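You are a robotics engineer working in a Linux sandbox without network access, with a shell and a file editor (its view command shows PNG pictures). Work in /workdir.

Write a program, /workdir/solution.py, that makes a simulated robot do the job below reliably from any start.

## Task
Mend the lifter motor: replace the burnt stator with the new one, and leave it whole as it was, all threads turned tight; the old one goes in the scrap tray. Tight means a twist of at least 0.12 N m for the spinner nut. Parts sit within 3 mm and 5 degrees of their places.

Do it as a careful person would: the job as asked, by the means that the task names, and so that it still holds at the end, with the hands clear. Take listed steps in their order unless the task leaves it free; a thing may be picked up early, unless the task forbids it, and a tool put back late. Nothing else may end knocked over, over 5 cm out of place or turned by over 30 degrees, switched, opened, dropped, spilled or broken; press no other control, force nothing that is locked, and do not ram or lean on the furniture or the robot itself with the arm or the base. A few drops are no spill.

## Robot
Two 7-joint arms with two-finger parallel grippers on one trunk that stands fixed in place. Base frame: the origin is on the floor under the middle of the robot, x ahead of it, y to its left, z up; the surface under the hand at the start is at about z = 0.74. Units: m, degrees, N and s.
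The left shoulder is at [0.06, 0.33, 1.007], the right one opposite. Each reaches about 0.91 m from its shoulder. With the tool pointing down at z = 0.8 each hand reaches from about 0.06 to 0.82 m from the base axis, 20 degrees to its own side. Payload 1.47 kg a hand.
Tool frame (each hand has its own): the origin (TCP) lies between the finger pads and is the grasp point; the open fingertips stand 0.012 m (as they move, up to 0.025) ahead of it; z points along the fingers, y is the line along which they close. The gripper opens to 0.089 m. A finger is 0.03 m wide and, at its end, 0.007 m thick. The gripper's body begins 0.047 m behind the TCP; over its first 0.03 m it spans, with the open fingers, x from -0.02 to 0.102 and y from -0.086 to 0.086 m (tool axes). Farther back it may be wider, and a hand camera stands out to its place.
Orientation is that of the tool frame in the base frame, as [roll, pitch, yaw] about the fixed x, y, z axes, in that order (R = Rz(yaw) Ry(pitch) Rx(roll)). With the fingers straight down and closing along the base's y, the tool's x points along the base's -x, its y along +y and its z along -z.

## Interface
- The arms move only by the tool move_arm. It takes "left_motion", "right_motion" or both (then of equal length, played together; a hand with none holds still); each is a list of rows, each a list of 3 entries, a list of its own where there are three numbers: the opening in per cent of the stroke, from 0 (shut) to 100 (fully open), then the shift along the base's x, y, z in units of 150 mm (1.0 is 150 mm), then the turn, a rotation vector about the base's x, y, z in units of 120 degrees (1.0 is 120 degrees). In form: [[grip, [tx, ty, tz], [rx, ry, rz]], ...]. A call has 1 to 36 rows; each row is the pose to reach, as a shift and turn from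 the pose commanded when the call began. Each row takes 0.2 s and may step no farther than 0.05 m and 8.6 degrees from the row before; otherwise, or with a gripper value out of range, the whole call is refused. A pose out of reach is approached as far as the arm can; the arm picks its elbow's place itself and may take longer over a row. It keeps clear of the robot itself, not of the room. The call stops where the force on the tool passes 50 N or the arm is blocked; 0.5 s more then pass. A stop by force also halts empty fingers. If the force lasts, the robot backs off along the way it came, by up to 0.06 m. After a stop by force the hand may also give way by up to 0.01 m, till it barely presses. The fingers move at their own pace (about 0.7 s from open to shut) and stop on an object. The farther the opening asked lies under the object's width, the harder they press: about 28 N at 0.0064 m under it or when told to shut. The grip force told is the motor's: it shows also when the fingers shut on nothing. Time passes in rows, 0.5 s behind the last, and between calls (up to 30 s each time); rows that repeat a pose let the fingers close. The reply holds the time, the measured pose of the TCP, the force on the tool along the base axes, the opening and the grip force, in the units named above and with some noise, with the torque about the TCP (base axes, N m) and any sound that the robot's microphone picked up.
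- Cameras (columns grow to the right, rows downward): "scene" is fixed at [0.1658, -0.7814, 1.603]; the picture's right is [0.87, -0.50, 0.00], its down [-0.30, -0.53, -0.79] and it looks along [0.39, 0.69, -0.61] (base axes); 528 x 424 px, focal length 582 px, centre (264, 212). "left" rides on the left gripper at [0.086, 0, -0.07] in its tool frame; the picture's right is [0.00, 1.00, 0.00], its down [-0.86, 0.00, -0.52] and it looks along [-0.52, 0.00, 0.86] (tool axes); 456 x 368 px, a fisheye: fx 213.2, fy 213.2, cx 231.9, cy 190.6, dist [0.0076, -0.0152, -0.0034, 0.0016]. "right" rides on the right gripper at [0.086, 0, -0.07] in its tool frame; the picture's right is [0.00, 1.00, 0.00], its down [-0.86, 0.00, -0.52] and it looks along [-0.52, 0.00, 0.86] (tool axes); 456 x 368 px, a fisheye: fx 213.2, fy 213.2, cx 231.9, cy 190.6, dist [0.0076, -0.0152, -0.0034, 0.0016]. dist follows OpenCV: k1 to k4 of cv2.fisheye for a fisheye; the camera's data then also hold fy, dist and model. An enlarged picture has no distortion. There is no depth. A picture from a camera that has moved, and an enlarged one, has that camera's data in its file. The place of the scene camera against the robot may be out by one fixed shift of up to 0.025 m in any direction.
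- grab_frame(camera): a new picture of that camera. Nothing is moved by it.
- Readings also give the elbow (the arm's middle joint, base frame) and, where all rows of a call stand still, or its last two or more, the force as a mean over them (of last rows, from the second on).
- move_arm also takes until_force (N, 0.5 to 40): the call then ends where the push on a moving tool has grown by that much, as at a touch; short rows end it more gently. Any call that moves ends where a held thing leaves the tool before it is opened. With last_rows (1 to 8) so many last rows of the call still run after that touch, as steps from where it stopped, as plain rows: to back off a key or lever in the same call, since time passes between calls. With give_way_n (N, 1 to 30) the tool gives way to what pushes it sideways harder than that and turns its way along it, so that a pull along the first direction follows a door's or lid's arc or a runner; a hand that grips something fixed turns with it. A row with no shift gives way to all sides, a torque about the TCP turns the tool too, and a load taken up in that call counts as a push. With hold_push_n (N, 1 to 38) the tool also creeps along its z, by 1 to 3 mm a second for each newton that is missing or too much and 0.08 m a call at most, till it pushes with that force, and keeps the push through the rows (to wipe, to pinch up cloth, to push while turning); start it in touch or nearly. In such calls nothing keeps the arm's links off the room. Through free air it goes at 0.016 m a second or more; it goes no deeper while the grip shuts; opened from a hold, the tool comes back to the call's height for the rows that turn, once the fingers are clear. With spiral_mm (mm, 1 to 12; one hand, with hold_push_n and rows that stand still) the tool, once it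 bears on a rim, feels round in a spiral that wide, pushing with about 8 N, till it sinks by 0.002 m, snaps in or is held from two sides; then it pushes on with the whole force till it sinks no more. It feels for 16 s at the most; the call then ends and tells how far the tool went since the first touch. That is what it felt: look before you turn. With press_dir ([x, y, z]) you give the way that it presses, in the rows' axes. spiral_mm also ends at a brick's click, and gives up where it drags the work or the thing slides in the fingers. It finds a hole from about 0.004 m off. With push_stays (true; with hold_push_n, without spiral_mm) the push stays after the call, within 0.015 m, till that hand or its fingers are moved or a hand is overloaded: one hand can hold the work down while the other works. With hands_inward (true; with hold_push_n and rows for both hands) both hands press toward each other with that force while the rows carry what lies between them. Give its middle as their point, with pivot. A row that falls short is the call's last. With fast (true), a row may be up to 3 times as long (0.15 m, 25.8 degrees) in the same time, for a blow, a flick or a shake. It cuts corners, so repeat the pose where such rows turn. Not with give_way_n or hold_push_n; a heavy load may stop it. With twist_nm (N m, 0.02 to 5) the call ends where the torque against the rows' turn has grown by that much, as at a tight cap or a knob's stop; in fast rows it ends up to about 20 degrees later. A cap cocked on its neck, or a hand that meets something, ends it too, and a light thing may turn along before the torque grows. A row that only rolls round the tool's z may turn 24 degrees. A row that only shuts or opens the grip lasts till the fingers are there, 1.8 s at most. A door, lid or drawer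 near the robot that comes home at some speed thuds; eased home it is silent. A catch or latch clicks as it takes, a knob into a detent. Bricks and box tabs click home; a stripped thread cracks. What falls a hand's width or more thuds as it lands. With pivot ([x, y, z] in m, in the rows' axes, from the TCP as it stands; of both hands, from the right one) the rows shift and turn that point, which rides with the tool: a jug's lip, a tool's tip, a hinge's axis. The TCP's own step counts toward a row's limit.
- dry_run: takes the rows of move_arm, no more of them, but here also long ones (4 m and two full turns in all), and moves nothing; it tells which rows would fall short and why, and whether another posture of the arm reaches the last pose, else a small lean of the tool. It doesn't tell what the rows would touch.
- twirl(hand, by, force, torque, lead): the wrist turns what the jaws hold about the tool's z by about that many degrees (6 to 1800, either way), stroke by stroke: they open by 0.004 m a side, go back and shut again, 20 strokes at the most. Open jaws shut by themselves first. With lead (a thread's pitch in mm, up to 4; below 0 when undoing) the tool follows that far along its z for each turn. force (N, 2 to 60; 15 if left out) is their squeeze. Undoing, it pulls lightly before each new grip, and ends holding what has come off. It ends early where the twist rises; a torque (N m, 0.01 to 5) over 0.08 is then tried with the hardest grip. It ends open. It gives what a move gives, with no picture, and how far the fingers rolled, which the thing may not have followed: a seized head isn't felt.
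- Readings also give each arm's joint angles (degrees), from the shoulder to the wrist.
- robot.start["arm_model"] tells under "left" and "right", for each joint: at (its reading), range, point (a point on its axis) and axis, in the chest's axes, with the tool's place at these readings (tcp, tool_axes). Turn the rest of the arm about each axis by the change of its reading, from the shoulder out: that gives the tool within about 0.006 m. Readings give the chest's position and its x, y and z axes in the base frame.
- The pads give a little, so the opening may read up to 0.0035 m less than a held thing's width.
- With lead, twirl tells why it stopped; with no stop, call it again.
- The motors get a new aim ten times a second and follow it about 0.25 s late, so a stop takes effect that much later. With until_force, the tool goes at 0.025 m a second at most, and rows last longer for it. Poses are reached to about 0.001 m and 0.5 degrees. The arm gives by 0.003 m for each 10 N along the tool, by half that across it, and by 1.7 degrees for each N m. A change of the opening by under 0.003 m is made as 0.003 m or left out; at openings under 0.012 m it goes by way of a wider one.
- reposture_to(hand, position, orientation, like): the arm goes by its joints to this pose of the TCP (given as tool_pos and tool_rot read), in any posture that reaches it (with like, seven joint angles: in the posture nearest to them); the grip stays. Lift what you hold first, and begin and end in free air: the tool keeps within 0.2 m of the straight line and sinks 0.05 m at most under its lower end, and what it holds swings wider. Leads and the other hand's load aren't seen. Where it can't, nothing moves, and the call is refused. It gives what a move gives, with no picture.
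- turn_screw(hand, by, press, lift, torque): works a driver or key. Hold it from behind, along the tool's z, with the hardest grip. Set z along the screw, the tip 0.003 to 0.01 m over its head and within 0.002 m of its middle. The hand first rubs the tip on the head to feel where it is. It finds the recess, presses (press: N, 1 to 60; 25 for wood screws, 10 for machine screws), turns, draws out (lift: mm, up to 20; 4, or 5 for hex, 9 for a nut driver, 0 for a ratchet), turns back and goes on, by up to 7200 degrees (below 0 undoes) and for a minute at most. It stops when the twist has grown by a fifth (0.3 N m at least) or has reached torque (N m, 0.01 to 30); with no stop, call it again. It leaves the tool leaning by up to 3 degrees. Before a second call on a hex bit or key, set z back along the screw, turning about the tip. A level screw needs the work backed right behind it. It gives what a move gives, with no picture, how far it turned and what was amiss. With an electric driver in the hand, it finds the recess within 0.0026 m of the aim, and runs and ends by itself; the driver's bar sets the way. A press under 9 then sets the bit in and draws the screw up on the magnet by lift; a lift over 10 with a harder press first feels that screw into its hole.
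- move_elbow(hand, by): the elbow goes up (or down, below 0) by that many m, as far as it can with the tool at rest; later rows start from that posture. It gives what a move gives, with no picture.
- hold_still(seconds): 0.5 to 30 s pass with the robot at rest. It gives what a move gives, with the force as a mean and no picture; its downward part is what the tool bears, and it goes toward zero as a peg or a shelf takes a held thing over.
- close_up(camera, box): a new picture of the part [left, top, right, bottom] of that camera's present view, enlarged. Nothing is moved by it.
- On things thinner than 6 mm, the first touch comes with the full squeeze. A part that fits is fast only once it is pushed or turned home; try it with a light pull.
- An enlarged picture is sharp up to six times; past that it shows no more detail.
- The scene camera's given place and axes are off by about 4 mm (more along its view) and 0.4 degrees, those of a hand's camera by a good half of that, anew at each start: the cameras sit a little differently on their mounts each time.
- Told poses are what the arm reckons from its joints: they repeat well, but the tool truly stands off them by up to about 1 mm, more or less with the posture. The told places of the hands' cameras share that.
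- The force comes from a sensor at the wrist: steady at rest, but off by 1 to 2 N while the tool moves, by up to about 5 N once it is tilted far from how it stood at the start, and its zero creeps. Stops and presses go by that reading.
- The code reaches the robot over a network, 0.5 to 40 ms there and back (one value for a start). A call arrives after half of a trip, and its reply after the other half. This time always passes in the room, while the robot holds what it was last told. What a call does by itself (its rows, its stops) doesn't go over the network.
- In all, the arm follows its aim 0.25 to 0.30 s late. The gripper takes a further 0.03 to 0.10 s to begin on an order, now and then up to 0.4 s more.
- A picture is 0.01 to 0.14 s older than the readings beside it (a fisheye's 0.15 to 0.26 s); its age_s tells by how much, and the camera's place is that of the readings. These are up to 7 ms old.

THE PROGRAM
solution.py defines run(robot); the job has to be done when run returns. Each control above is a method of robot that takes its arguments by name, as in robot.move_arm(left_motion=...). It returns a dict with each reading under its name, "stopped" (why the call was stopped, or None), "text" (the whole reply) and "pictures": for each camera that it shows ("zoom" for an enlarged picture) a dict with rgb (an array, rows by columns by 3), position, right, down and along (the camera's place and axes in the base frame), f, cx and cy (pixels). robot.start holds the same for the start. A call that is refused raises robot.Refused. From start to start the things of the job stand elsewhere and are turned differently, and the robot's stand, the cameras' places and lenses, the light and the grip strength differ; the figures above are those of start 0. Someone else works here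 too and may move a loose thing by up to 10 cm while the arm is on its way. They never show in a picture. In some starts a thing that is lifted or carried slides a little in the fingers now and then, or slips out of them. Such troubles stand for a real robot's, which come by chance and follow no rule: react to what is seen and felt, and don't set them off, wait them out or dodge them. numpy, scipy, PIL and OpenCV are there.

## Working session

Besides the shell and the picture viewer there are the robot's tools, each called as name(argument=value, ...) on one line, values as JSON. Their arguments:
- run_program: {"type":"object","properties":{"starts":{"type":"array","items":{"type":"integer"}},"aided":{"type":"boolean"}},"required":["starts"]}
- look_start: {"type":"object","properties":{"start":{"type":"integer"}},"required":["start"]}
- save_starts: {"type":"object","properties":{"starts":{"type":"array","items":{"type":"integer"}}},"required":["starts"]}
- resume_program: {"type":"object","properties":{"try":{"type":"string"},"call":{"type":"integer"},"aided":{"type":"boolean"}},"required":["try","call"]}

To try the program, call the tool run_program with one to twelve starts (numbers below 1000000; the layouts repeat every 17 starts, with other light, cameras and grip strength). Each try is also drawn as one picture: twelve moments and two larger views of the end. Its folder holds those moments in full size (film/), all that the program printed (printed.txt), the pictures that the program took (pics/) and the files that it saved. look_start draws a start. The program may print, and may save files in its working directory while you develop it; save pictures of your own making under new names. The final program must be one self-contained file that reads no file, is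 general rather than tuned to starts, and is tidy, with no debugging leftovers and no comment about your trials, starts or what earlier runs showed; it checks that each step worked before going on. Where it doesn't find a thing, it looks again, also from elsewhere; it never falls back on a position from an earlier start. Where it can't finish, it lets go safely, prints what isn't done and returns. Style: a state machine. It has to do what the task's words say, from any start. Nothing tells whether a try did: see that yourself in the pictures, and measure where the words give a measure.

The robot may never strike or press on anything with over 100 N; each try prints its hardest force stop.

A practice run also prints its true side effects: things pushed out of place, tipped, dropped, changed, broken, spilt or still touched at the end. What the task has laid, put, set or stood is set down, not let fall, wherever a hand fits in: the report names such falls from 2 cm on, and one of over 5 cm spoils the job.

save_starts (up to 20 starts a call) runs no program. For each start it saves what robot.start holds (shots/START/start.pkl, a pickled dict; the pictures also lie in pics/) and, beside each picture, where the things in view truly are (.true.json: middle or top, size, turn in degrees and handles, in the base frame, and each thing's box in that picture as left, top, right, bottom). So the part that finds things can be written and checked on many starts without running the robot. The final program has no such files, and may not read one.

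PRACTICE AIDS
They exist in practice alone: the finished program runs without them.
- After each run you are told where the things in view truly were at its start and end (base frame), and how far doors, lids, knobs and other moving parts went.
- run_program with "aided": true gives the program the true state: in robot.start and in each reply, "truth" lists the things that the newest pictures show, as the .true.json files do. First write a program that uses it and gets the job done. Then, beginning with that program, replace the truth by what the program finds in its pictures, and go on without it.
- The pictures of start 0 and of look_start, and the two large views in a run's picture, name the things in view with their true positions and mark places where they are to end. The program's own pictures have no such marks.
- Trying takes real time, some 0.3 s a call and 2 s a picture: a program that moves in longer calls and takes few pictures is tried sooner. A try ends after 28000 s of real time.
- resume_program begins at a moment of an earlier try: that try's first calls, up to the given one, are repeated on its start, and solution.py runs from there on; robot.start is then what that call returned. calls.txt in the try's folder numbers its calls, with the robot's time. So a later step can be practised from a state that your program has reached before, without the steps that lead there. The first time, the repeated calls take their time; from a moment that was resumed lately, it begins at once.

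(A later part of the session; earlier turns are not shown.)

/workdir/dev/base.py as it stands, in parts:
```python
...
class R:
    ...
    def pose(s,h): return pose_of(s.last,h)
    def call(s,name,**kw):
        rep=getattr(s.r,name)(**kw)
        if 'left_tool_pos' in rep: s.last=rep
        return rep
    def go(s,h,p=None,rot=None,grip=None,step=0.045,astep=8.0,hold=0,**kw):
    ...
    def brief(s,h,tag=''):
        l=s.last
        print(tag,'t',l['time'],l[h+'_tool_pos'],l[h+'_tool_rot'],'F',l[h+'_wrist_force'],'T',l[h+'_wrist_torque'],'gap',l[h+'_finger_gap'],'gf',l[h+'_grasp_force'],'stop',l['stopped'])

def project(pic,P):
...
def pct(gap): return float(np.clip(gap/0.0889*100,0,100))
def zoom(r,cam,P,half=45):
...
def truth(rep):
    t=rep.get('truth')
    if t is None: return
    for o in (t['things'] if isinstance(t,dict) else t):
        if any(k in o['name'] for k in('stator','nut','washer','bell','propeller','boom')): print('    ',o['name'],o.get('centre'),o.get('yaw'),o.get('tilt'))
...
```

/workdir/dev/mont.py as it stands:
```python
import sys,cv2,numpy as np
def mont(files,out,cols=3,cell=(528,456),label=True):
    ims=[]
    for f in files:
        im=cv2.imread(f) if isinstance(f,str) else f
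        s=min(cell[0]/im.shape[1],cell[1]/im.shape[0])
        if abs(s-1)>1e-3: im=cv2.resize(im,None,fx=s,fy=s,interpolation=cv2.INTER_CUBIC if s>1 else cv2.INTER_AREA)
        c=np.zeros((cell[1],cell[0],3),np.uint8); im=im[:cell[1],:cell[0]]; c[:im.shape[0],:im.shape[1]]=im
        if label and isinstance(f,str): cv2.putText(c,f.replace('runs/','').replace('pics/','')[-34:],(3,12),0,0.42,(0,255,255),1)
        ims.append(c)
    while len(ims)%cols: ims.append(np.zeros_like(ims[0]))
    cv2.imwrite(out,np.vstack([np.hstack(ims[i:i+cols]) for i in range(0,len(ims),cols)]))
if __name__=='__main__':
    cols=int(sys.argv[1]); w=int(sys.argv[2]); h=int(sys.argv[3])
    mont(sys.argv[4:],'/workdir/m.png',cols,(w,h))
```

run_program(starts=[6], aided=true)

```text
start 6: the program ran to its end; ended at 49 s after 32 calls; force stops 0; side effects: none; picture: runs/004_start6/film.png
truly, at the start (base frame, m): new stator middle [0.723, 0.141, 0.761], turned 149.0 degrees; lifter propeller middle [0.64, 0.13, 0.808], turned -90.0 degrees; propeller washer middle [0.64, 0.13, 0.816], turned -90.0 degrees; motor bell middle [0.64, 0.13, 0.804], turned -90.0 degrees; spinner nut middle [0.64, 0.13, 0.832], turned -90.0 degrees; burnt stator middle [0.64, 0.13, 0.785], turned -90.0 degrees; scrap tray top [0.67, -0.109, 0.753], turned 133.0 degrees; motor boom middle [0.64, 0.195, 0.774], turned -90.0 degrees; motor repair board middle [0.64, 0.13, 0.755], turned -90.0 degrees; scrap tray middle [0.67, -0.111, 0.761], turned 133.0 degrees
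truly, at the end (base frame, m): new stator middle [0.723, 0.141, 0.761], turned 149.0 degrees; lifter propeller middle [0.64, 0.13, 0.808], turned -90.0 degrees; propeller washer middle [0.64, 0.13, 0.816], turned -90.0 degrees; motor bell middle [0.64, 0.13, 0.804], turned -90.0 degrees; spinner nut middle [0.64, 0.13, 0.832], turned 73.0 degrees; burnt stator middle [0.64, 0.13, 0.785], turned -90.0 degrees; scrap tray top [0.67, -0.109, 0.753], turned 133.0 degrees; motor repair board middle [0.64, 0.13, 0.755], turned -90.0 degrees; motor boom middle [0.64, 0.196, 0.774], turned -90.0 degrees; scrap tray middle [0.67, -0.111, 0.761], turned 133.0 degrees; motor repair leaflet middle [0.912, 0.122, 0.873], turned -89.0 degrees
778, 0.792]}, {'name': 'scrap tray', 'top': [0.67, -0.109, 0.753], 'size': [0.084, 0.064], 'yaw': 133.0}, {'name': 'motor boom', 'centre': [0.64, 0.195, 0.774], 'size': [0.173, 0.042, 0.041], 'yaw': -90.0, 'tilt': 0, 'foot_top_z': [0.754, 0.795]}, {'name': 'motor repair board', 'centre': [0.64, 0.13, 0.755], 'size': [0.42, 0.26, 0.03], 'yaw': -90.0, 'tilt': 0, 'foot_top_z': [0.74, 0.77]}, {'name': 'scrap tray', 'centre': [0.67, -0.111, 0.761], 'size': [0.09, 0.07, 0.024], 'yaw': 133.0, 'tilt': 9, 'foot_top_z': [0.74, 0.782]}]
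view t 3.7 [0.6399, 0.1296, 0.9] [180.0, 0.0, 179.9] F [0.2, -0.1, 0.0] T [0.01, 0.03, 0.0] gap 0.0888 gf 0.0 stop None
[60.7, 48.4, -62.2, 83.0, 43.3, 74.6, 175.1] [0.216, 0.1468, 1.1831]
view t 8.8 [0.6394, 0.13, 0.8999] [179.7, 0.2, 89.8] F [0.2, 0.0, -0.1] T [0.01, 0.03, 0.0] gap 0.0888 gf 0.0 stop None
[53.8, 40.5, -48.4, 84.6, 31.6, 68.8, 90.7] [0.2199, 0.1779, 1.2071]
view t 13.6 [0.6397, 0.1293, 0.9006] [-180.0, 0.0, 0.0] F [0.2, -0.3, -0.2] T [0.05, 0.03, 0.01] gap 0.0888 gf 0.1 stop None
[43.2, 35.1, -32.2, 84.8, 19.7, 65.8, 7.5] [0.228, 0.2099, 1.2211]
at nut t 21.5 [0.64, 0.1303, 0.8456] [179.9, 0.0, 89.9] F [0.2, 0.0, -0.1] T [-0.01, 0.04, 0.0] gap 0.0336 gf 0.0 stop None
gripped t 22.7 [0.6399, 0.1294, 0.8457] [179.9, 0.0, 89.9] F [0.5, 0.0, 0.1] T [0.0, 0.06, 0.0] gap 0.0199 gf 18.2 stop None
time: 49.4
left_tool_pos: [0.6397, 0.1293, 0.8462]
left_tool_rot: [180.0, 0.3, 89.6]
left_wrist_force: [-0.1, 0.0, 0.1]
left_mean force: [-0.09, -0.03, 0.0]
left_wrist_torque: [0.0, -0.02, 0.0]
left_finger_gap: 0.0308
left_grasp_force: 0.1
left_joint angles: [47.5, 40.8, -37.7, 88.1, 27.6, 60.5, 92.4]
left_elbow: [0.2339, 0.187, 1.2018]
right_tool_pos: [0.3867, -0.0581, 1.0911]
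right_tool_rot: [-180.0, 0.0, -179.9]
right_wrist_force: [0.2, -0.4, -0.1]
right_mean force: [0.15, -0.43, -0.07]
right_wrist_torque: [0.05, 0.01, 0.0]
right_finger_gap: 0.0888
right_grasp_force: 0.0
right_joint angles: [36.0, -10.2, 3.4, 107.5, 0.6, 82.7, -140.9]
right_elbow: [0.0579, -0.328, 1.3049]
chest position: [0.0001, -0.0001, 1.0071]
chest axes: [[1.0, 0.0, 0.0], [0.0, 1.0, 0.0], [0.0, 0.0, 1.0]]
fingers rolled: -180.0
strokes: 3
     new stator [0.723, 0.141, 0.761] 149.0 0
     lifter propeller [0.64, 0.13, 0.808] -90.0 0
     propeller washer [0.64, 0.13, 0.816] -90.0 0
     motor bell [0.64, 0.13, 0.804] -90.0 0
     spinner nut [0.64, 0.13, 0.832] 73.0 0
     burnt stator [0.64, 0.13, 0.785] -90.0 0
     motor boom [0.64, 0.196, 0.774] -90.0 0
```

```bash
cd /workdir; P=runs/004_start6/pics; ls $P | grep png; cat runs/004_start6/calls.txt; python3 dev/mont.py 3 456 456 $P/*zoom.png $P/0[0-9][1-9]_left.png
```

```text
000_left.png
000_right.png
000_scene.png
004_left.png
005_zoom.png
010_left.png
011_zoom.png
016_left.png
017_zoom.png
025_left.png
026_zoom.png
028_left.png
029_zoom.png
030_zoom.png
033_scene.png
034_left.png
035_zoom.png
036_zoom.png
1 1.8 s move_arm
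2 2.7 s move_arm
3 3.7 s move_arm
4 3.7 s grab_frame
5 3.7 s close_up
6 6.8 s move_arm
7 7.8 s move_arm
8 8.8 s move_arm
9 8.8 s grab_frame
10 8.8 s close_up
11 11.7 s move_arm
12 12.7 s move_arm
13 13.6 s move_arm
14 13.7 s grab_frame
15 13.7 s close_up
16 16.6 s move_arm
17 17.6 s move_arm
18 18.5 s move_arm
19 19.6 s move_arm
20 20.6 s move_arm
21 21.5 s move_arm
22 21.5 s grab_frame
23 21.6 s close_up
24 22.7 s move_arm
25 22.7 s grab_frame
26 22.8 s close_up
27 22.8 s close_up
28 49.4 s twirl
29 49.4 s grab_frame
30 49.4 s grab_frame
31 49.4 s close_up
32 49.4 s close_up
```

View /workdir/m.png

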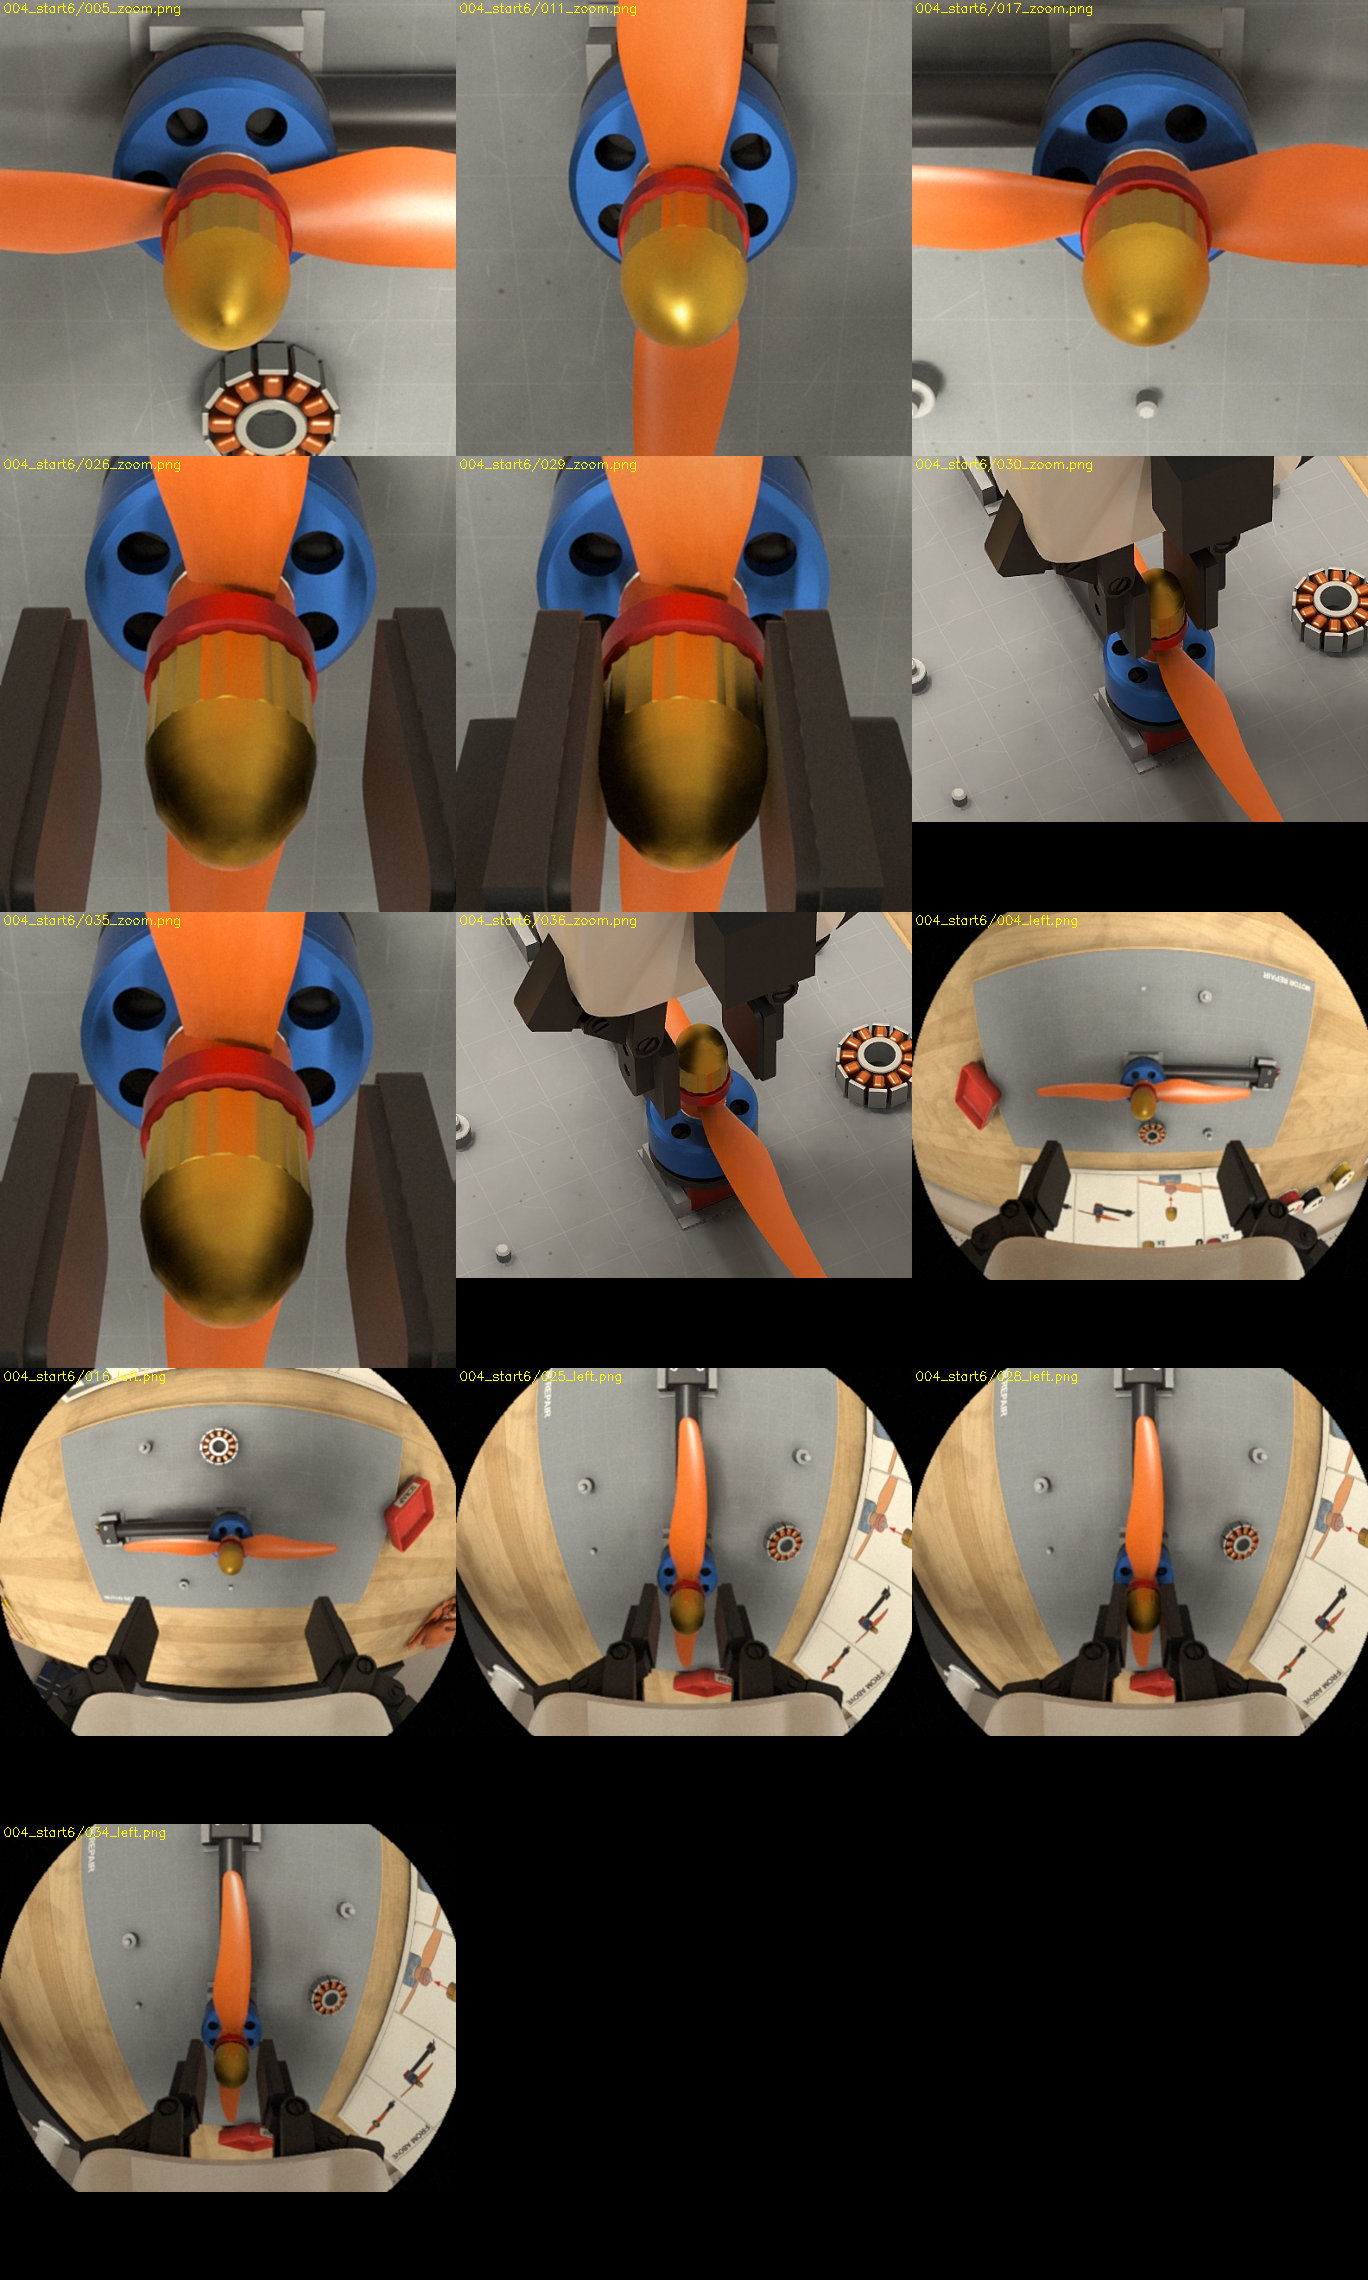

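```bash
cd /workdir; cat > dev/e3.py <<'EOF'
def short(rep):
    return ' | '.join(l for l in rep['text'].split('\n') if not l.startswith(('right_','chest','left_elbow','left_joint')))
def run(robot):
    r=R(robot); r.scene=r.call('grab_frame',camera='scene')['pictures']['scene']
    M=np.array([0.64,0.13,0.0]); h='left'; Z=np.array([0,0,1.])
    for i in range(8):
        rep=r.call('twirl',hand=h,by=-360,force=30,lead=-1.0); print(short(rep))
        truth(r.call('grab_frame',camera='scene'))
        zoom(r,h,M+0.82*Z)
        if rep['left_finger_gap']<0.022: break
    r.grip[h]=pct(0.015)
    p,q=r.pose(h)
    r.go(h,p+0.03*Z,until_force=5); r.brief(h,'up')
    zoom(r,h,M+0.82*Z); zoom(r,'scene',M+0.82*Z)
    g=r.grip[h]
    for d in [(0,0,0)]*4+[(0.0005,0,0)]*4+[(0,0.0003,0)]*4+[(-0.0005,0,0)]*4+[(0,0,0.0005)]*3:
        r.call('move_arm',left_motion=[[g,(np.array(d)/0.15).tolist(),[0,0,0]]]*2); print(d,r.last['left_tool_pos'],r.last['left_tool_rot'],r.last['time'])
    for i in range(3):
        r.call('hold_still',seconds=0.5); print(r.last['left_tool_pos'],r.last['left_tool_rot'],r.last['time'])
EOF
cat dev/base.py dev/e3.py > solution.py
```

```text
(no output)
```

resume_program(try="004_start6", call=28, aided=true)

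```text
start 6: the program ran to its end; ended at 257 s after 51 calls; force stops 0; side effects: mt nut is still touched; picture: runs/005_start6/film.png
truly, at the start (base frame, m): new stator middle [0.723, 0.141, 0.761], turned 149.0 degrees; lifter propeller middle [0.64, 0.13, 0.808], turned -90.0 degrees; propeller washer middle [0.64, 0.13, 0.816], turned -90.0 degrees; motor bell middle [0.64, 0.13, 0.804], turned -90.0 degrees; spinner nut middle [0.64, 0.13, 0.832], turned -90.0 degrees; burnt stator middle [0.64, 0.13, 0.785], turned -90.0 degrees; scrap tray top [0.67, -0.109, 0.753], turned 133.0 degrees; motor boom middle [0.64, 0.195, 0.774], turned -90.0 degrees; motor repair board middle [0.64, 0.13, 0.755], turned -90.0 degrees; scrap tray middle [0.67, -0.111, 0.761], turned 133.0 degrees
truly, at the end (base frame, m): new stator middle [0.723, 0.141, 0.761], turned 149.0 degrees; lifter propeller middle [0.64, 0.13, 0.808], turned -90.0 degrees; propeller washer middle [0.64, 0.13, 0.816], turned -90.0 degrees; motor bell middle [0.64, 0.13, 0.804], turned -90.0 degrees; spinner nut middle [0.639, 0.131, 0.875], turned -36.0 degrees; burnt stator middle [0.64, 0.13, 0.785], turned -90.0 degrees; scrap tray top [0.67, -0.11, 0.753], turned 133.0 degrees; motor boom middle [0.64, 0.196, 0.774], turned -90.0 degrees; motor repair board middle [0.64, 0.13, 0.755], turned -90.0 degrees; motor repair leaflet middle [0.912, 0.122, 0.873], turned -89.0 degrees; scrap tray middle [0.67, -0.111, 0.761], turned 133.0 degrees
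     new stator [0.723, 0.141, 0.761] 149.0 0
     lifter propeller [0.64, 0.13, 0.808] -90.0 0
     propeller washer [0.64, 0.13, 0.816] -90.0 0
     motor bell [0.64, 0.13, 0.804] -90.0 0
     spinner nut [0.64, 0.13, 0.837] 74.0 0
     burnt stator [0.64, 0.13, 0.785] -90.0 0
     motor boom [0.64, 0.195, 0.774] -90.0 0
time: 234.1 | left_tool_pos: [0.6388, 0.1295, 0.8588] | left_tool_rot: [179.7, -0.2, 159.9] | left_wrist_force: [0.2, 0.0, -0.2] | left_wrist_torque: [0.01, 0.03, 0.0] | left_finger_gap: 0.0196 | left_grasp_force: 27.9 | fingers rolled: -250.0 | strokes: 2 | stopped: it has come off its thread and is still held
     new stator [0.723, 0.141, 0.761] 149.0 0
     lifter propeller [0.64, 0.13, 0.808] -90.0 0
     propeller washer [0.64, 0.13, 0.816] -90.0 0
     motor bell [0.64, 0.13, 0.804] -90.0 0
     spinner nut [0.639, 0.13, 0.843] -36.0 1
     burnt stator [0.64, 0.13, 0.785] -90.0 0
     motor boom [0.64, 0.196, 0.774] -90.0 0
up t 235.9 [0.6387, 0.1299, 0.8885] [179.7, -0.2, 159.9] F [0.1, -0.1, -0.4] T [0.01, 0.01, 0.01] gap 0.0196 gf 17.1 stop None
(0, 0, 0) [0.6387, 0.1298, 0.8884] [179.7, -0.2, 159.9] 236.9
(0, 0, 0) [0.6387, 0.1298, 0.8884] [179.7, -0.2, 159.9] 237.8
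(0, 0, 0) [0.6387, 0.1298, 0.8884] [179.7, -0.2, 159.9] 238.8
(0, 0, 0) [0.6387, 0.1298, 0.8884] [179.7, -0.2, 159.9] 239.7
(0.0005, 0, 0) [0.6396, 0.1292, 0.8886] [179.7, -0.2, 159.9] 240.7
(0.0005, 0, 0) [0.6396, 0.1292, 0.8886] [179.7, -0.2, 159.9] 241.6
(0.0005, 0, 0) [0.6411, 0.1294, 0.8886] [179.7, -0.2, 159.9] 242.6
(0.0005, 0, 0) [0.641, 0.1294, 0.8885] [179.7, -0.2, 159.9] 243.5
(0, 0.0003, 0) [0.641, 0.1294, 0.8885] [179.7, -0.2, 159.9] 244.5
(0, 0.0003, 0) [0.641, 0.1294, 0.8885] [179.7, -0.2, 159.9] 245.4
(0, 0.0003, 0) [0.6413, 0.1305, 0.8883] [179.7, -0.2, 159.9] 246.4
(0, 0.0003, 0) [0.6413, 0.1305, 0.8883] [179.7, -0.2, 159.9] 247.3
(-0.0005, 0, 0) [0.6405, 0.131, 0.8882] [179.7, -0.2, 159.9] 248.3
(-0.0005, 0, 0) [0.6406, 0.1309, 0.8882] [179.7, -0.2, 159.9] 249.2
(-0.0005, 0, 0) [0.6392, 0.1307, 0.8882] [179.7, -0.2, 159.9] 250.2
(-0.0005, 0, 0) [0.6392, 0.1306, 0.8883] [179.7, -0.2, 159.9] 251.1
(0, 0, 0.0005) [0.6391, 0.1305, 0.8894] [179.7, -0.2, 159.9] 252.1
(0, 0, 0.0005) [0.6391, 0.1305, 0.8893] [179.7, -0.2, 159.9] 253.0
(0, 0, 0.0005) [0.6391, 0.1305, 0.8902] [179.7, -0.2, 159.9] 254.0
[0.639, 0.1305, 0.8901] [179.7, -0.2, 159.9] 255.0
[0.6391, 0.1305, 0.8901] [179.7, -0.2, 159.9] 256.0
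[0.6391, 0.1305, 0.8901] [179.7, -0.2, 159.9] 257.0
```

```bash
cd /workdir; P=runs/005_start6/pics; grep -E "^time|spinner" runs/005_start6/printed.txt; ls $P | grep png; cat runs/005_start6/calls.txt | head -50; python3 dev/mont.py 3 456 456 $(ls $P/*zoom.png | tail -9)
```

```text
time: 82.4 | left_tool_pos: [0.6396, 0.1292, 0.8468] | left_tool_rot: [179.7, 0.2, 89.7] | left_wrist_force: [-0.1, -0.1, 0.1] | left_mean force: [-0.09, -0.1, -0.1] | left_wrist_torque: [0.02, -0.01, 0.0] | left_finger_gap: 0.0297 | left_grasp_force: 0.1 | fingers rolled: -360.0 | strokes: 3
     spinner nut [0.64, 0.13, 0.833] 73.0 0
time: 115.6 | left_tool_pos: [0.6394, 0.1303, 0.8482] | left_tool_rot: [179.5, 0.3, 89.6] | left_wrist_force: [-0.1, -0.2, -0.2] | left_mean force: [-0.12, -0.24, -0.09] | left_wrist_torque: [0.02, -0.02, 0.0] | left_finger_gap: 0.0297 | left_grasp_force: 0.0 | fingers rolled: -360.0 | strokes: 3
     spinner nut [0.64, 0.13, 0.834] 73.0 0
time: 149.3 | left_tool_pos: [0.6392, 0.1298, 0.8497] | left_tool_rot: [179.2, -0.1, 89.5] | left_wrist_force: [0.0, -0.1, 0.1] | left_mean force: [0.06, -0.27, -0.08] | left_wrist_torque: [0.02, 0.0, 0.0] | left_finger_gap: 0.0297 | left_grasp_force: 0.1 | fingers rolled: -360.0 | strokes: 3
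     spinner nut [0.64, 0.13, 0.835] 73.0 0
time: 183.2 | left_tool_pos: [0.6394, 0.129, 0.8506] | left_tool_rot: [179.5, -0.6, 89.9] | left_wrist_force: [0.2, 0.0, 0.1] | left_mean force: [0.11, -0.14, -0.18] | left_wrist_torque: [0.0, 0.03, 0.0] | left_finger_gap: 0.0297 | left_grasp_force: 0.0 | fingers rolled: -360.0 | strokes: 3
     spinner nut [0.64, 0.13, 0.836] 74.0 0
time: 216.4 | left_tool_pos: [0.6392, 0.1291, 0.8524] | left_tool_rot: [179.7, -0.5, 89.9] | left_wrist_force: [-0.1, -0.2, -0.2] | left_mean force: [-0.13, -0.1, -0.2] | left_wrist_torque: [0.02, -0.01, 0.0] | left_finger_gap: 0.0297 | left_grasp_force: 0.0 | fingers rolled: -360.0 | strokes: 3
     spinner nut [0.64, 0.13, 0.837] 74.0 0
time: 234.1 | left_tool_pos: [0.6388, 0.1295, 0.8588] | left_tool_rot: [179.7, -0.2, 159.9] | left_wrist_force: [0.2, 0.0, -0.2] | left_wrist_torque: [0.01, 0.03, 0.0] | left_finger_gap: 0.0196 | left_grasp_force: 27.9 | fingers rolled: -250.0 | strokes: 2 | stopped: it has come off its thread and is still held
     spinner nut [0.639, 0.13, 0.843] -36.0 1
034_scene.png
037_scene.png
038_left.png
039_zoom.png
042_scene.png
043_left.png
044_zoom.png
047_scene.png
048_left.png
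049_zoom.png
052_scene.png
053_left.png
054_zoom.png
057_scene.png
058_left.png
059_zoom.png
062_scene.png
063_left.png
064_zoom.png
066_left.png
067_zoom.png
068_zoom.png
1 1.8 s move_arm
2 2.7 s move_arm
3 3.7 s move_arm
4 3.7 s grab_frame
5 3.7 s close_up
6 6.8 s move_arm
7 7.8 s move_arm
8 8.8 s move_arm
9 8.8 s grab_frame
10 8.8 s close_up
11 11.7 s move_arm
12 12.7 s move_arm
13 13.6 s move_arm
14 13.7 s grab_frame
15 13.7 s close_up
16 16.6 s move_arm
17 17.6 s move_arm
18 18.5 s move_arm
19 19.6 s move_arm
20 20.6 s move_arm
21 21.5 s move_arm
22 21.5 s grab_frame
23 21.6 s close_up
24 22.7 s move_arm
25 22.7 s grab_frame
26 22.8 s close_up
27 22.8 s close_up
28 49.4 s twirl
29 49.4 s grab_frame
30 82.4 s twirl
31 82.4 s grab_frame
32 82.4 s grab_frame
33 82.4 s close_up
34 115.6 s twirl
35 115.6 s grab_frame
36 115.6 s grab_frame
37 115.6 s close_up
38 149.3 s twirl
39 149.4 s grab_frame
40 149.4 s grab_frame
41 149.4 s close_up
42 183.2 s twirl
43 183.2 s grab_frame
44 183.2 s grab_frame
45 183.2 s close_up
46 216.4 s twirl
47 216.4 s grab_frame
48 216.5 s grab_frame
49 216.5 s close_up
50 234.1 s twirl
```

View /workdir/m.png

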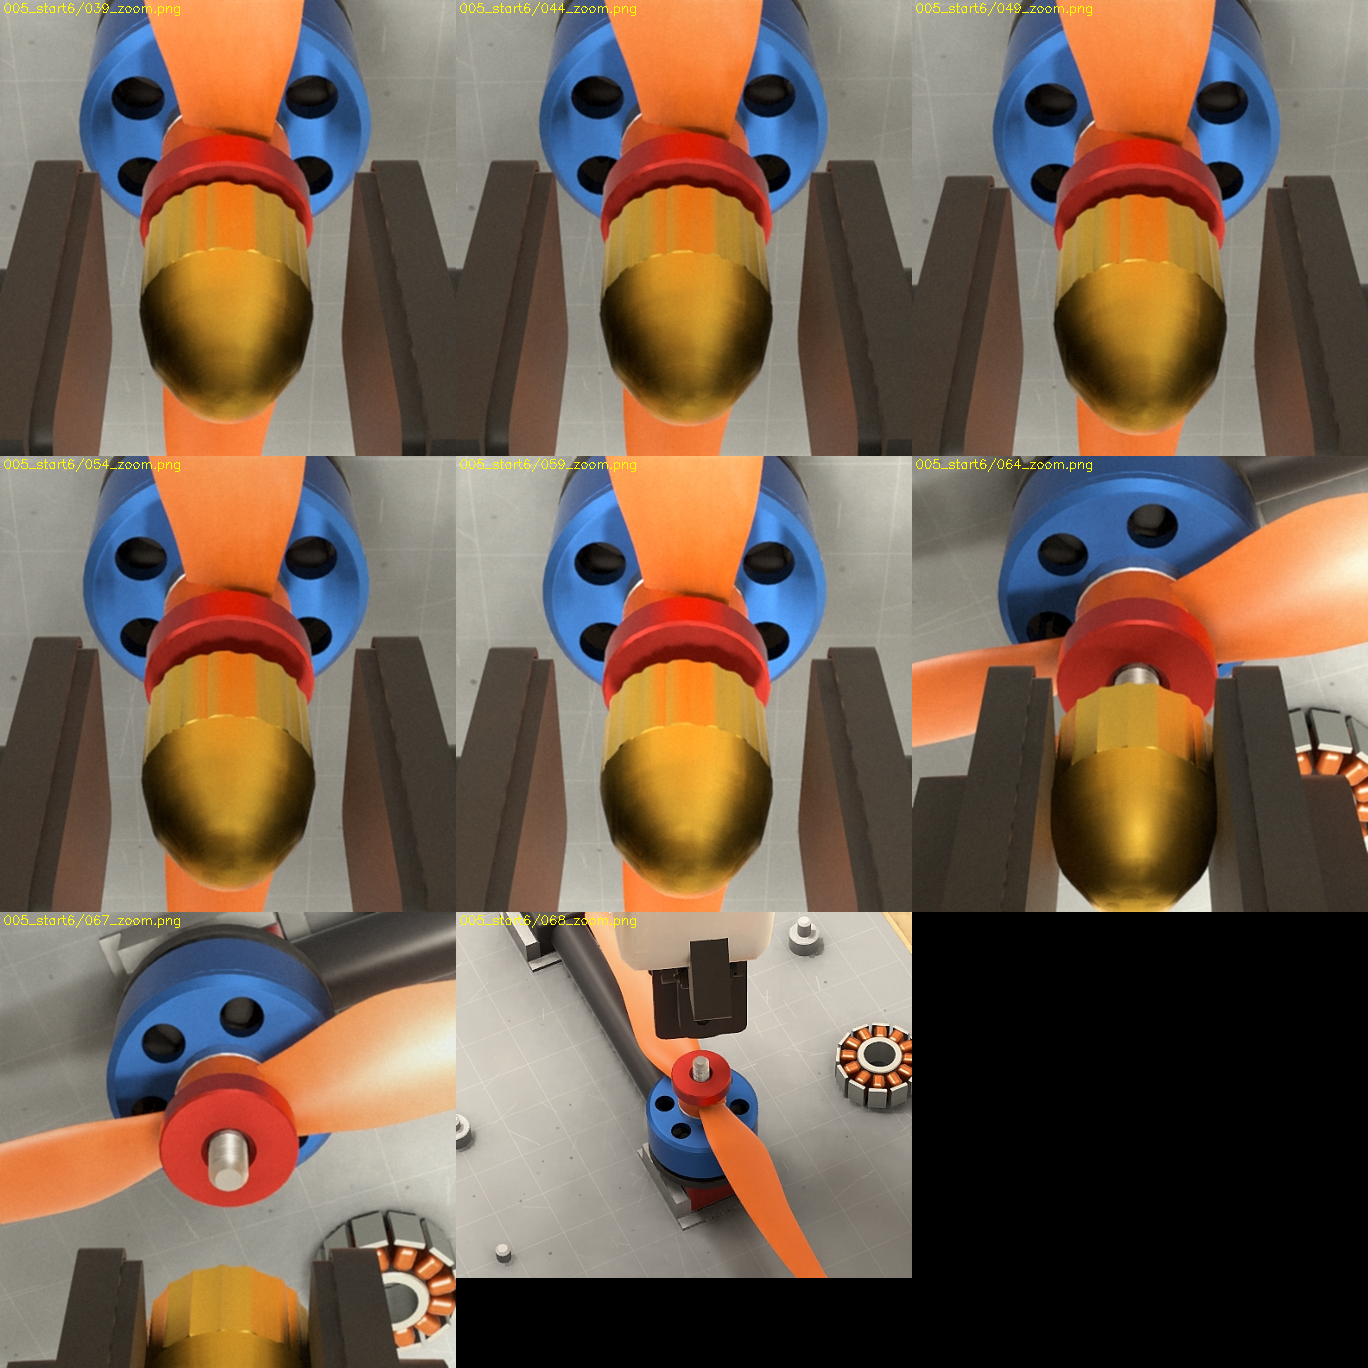

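```bash
cd /workdir; cat > dev/util.py <<'EOF'
import json,cv2,numpy as np,sys
sys.path.insert(0,'/workdir/dev')
from base import project
from mont import mont
def load(f):
    f=f.replace('.png','')
    d=json.load(open(f+'.json'))
    d={k:(np.array(v) if isinstance(v,list) else v) for k,v in d.items()}
    d['rgb']=cv2.imread(f+'.png')[:,:,::-1].copy()
    return d
def rect(pic,c,half,res,z):
    n=int(2*half/res)
    a=(np.arange(n)-(n-1)/2)*res
    Y,X=np.meshgrid(c[1]-a,c[0]-a)
    uv=project(pic,np.c_[X.ravel(),Y.ravel(),np.full(n*n,z)]).astype(np.float32)
    return cv2.remap(pic['rgb'],uv[:,0].reshape(n,n),uv[:,1].reshape(n,n),cv2.INTER_CUBIC)
def ray(pic,u,v):
    x=(u-pic['cx'])/pic['f']; y=(v-pic['cy'])/pic.get('fy',pic['f'])
    if pic.get('model')=='fisheye':
        td=np.hypot(x,y); th=td; k=pic['dist']
        for _ in range(8): th=td/(1+k[0]*th**2+k[1]*th**4+k[2]*th**6+k[3]*th**8)
        d=np.sin(th)*(x/td*pic['right']+y/td*pic['down'])+np.cos(th)*pic['along']
    else: d=x*pic['right']+y*pic['down']+pic['along']
    return d/np.linalg.norm(d)
def hit(pic,u,v,z):
    d=ray(pic,u,v); return pic['position']+d*(z-pic['position'][2])/d[2]
EOF
python3 -c "
import sys; sys.path.insert(0,'dev')
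from util import *
ims=[]
for f in ['004_left','010_left','016_left','025_left']:
    p=load('runs/004_start6/pics/'+f)
    im=rect(p,(0.64,0.13),0.22,0.0005,0.754)[:,:,::-1].copy()
    for k in range(-4,5):
        cv2.line(im,(440+k*100,0),(440+k*100,880),(0,255,0),1); cv2.line(im,(0,440+k*100),(880,440+k*100),(0,255,0),1)
    ims.append(im)
mont(ims,'m.png',2,(880,880))
"
```

```text
(no output)
```

View /workdir/m.png

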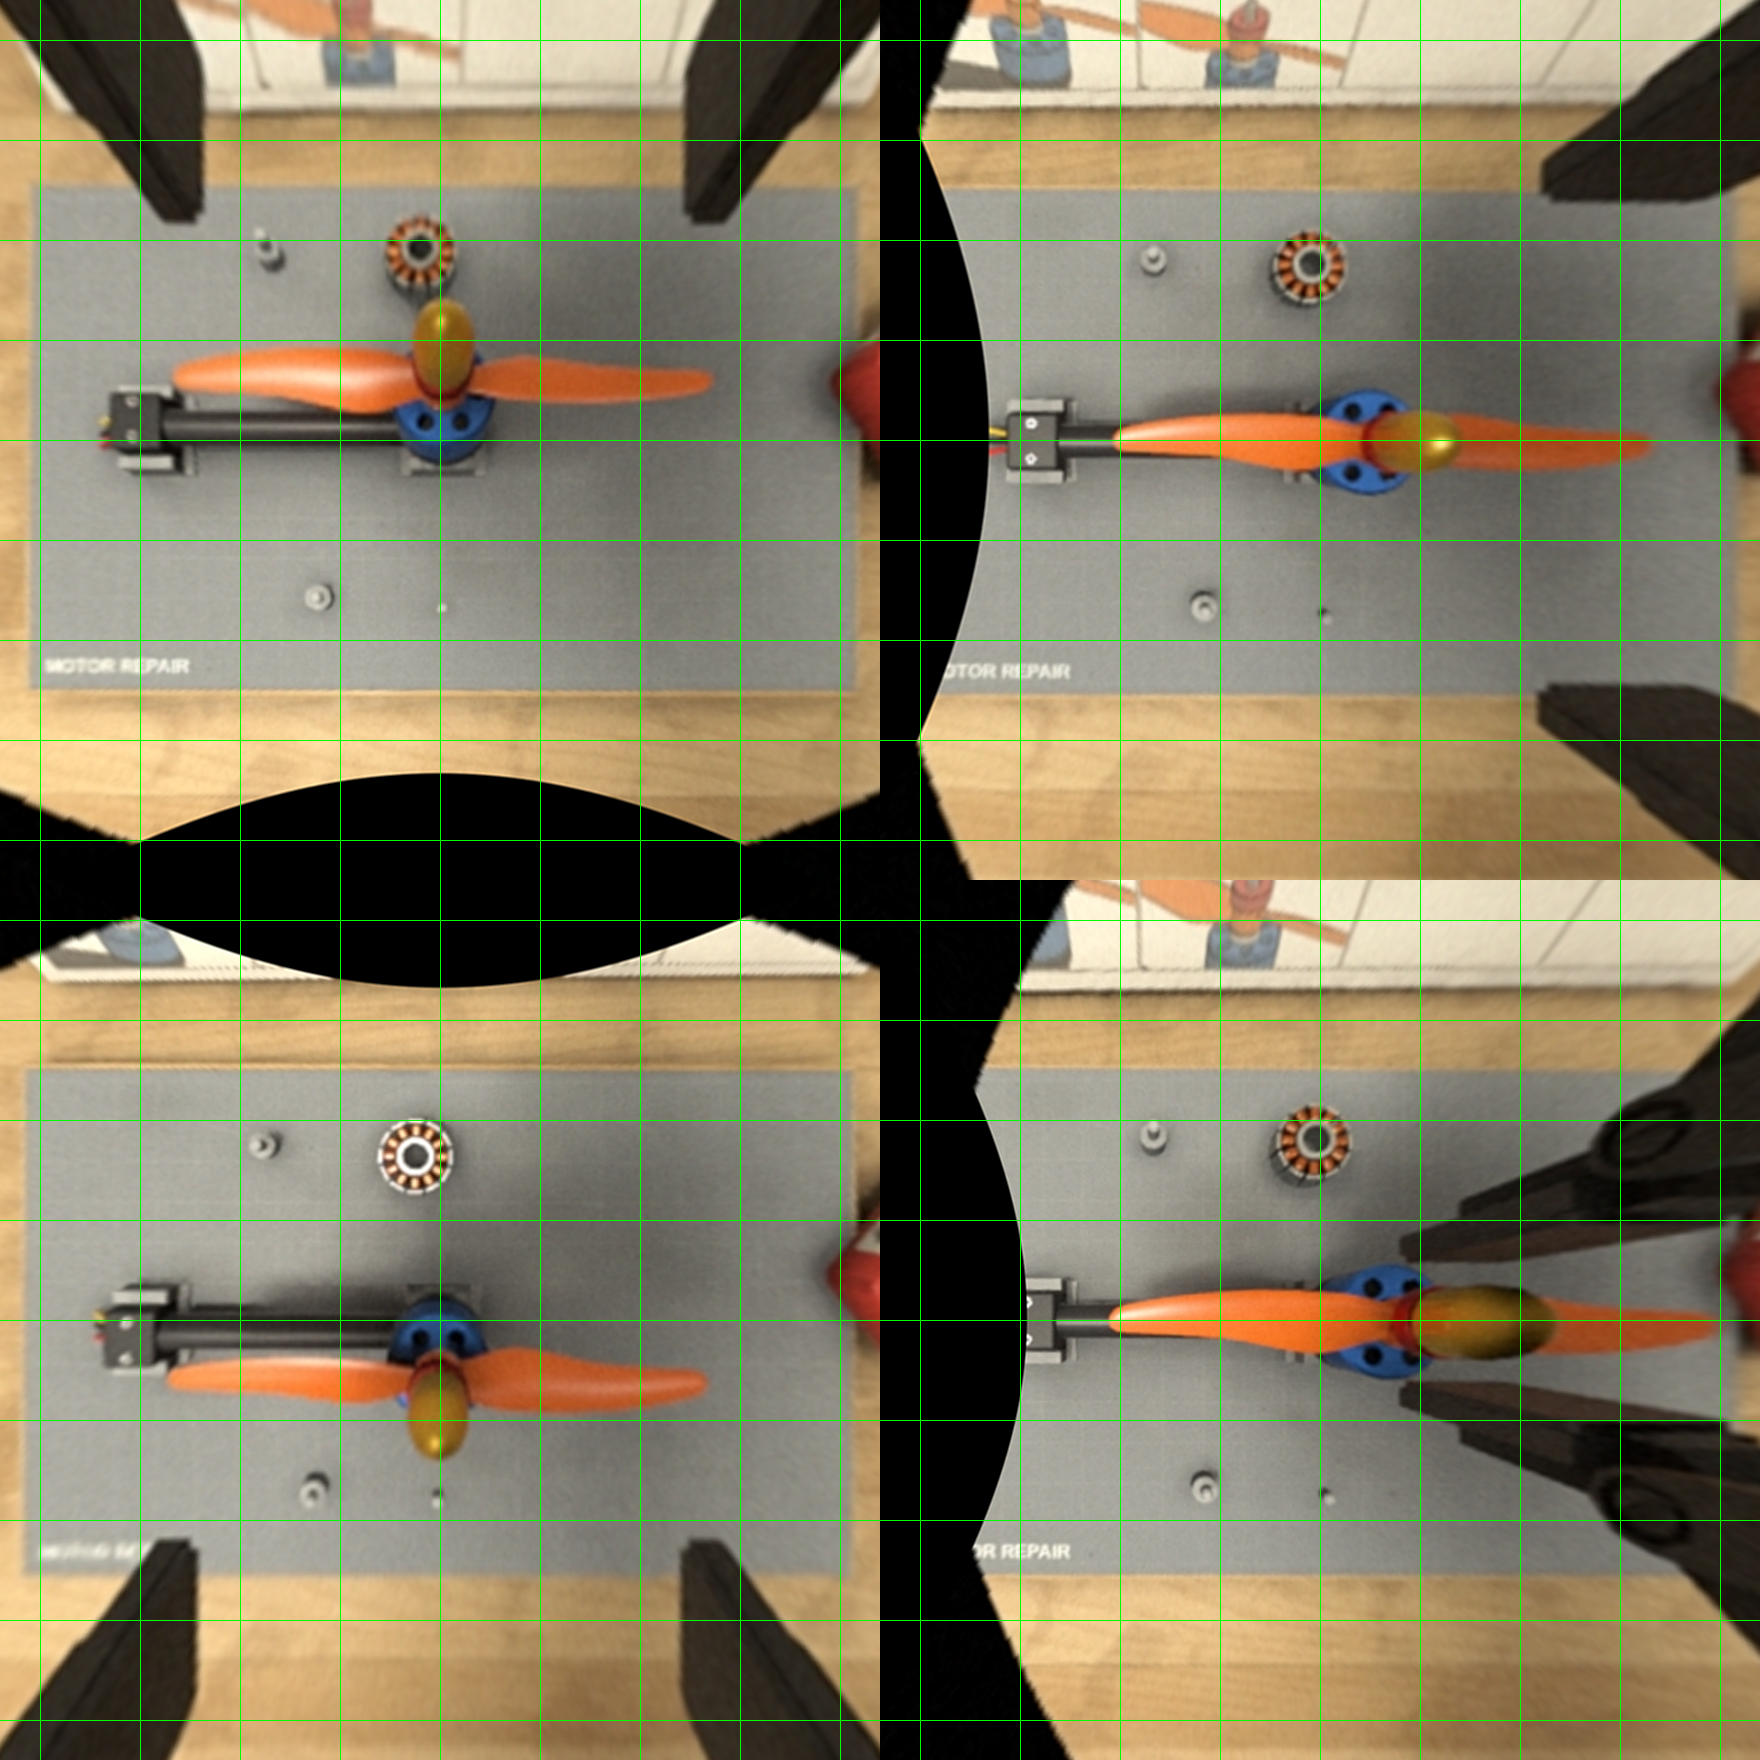

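```bash
cd /workdir; python3 -c "
import sys,pickle; sys.path.insert(0,'dev')
from util import *
ims=[]
for s in range(17):
    t={}
    for c in ['scene','left','right']:
        for o in json.load(open(f'shots/{s}/pics/000_{c}.true.json'))['things']: t.setdefault(o['name'],o)
    M=t['spinner nut']['centre']
    p=load(f'shots/{s}/pics/000_scene')
    im=rect(p,(M[0],M[1]-0.04),0.27,0.00125,0.754)[:,:,::-1].copy()[40:-60]
    for d in [(-0.085,0),(-0.082,0.062),(0.088,0.087)]:
        cv2.circle(im,(int(216-(d[1]+0.04)/0.00125),int(216-40-d[0]/0.00125)),12,(0,255,0),1)
    cv2.putText(im,str(s),(5,20),0,0.7,(0,255,255),2)
    ims.append(im)
mont(ims,'m.png',4,(432,332))
"
```

```text
(no output)
```

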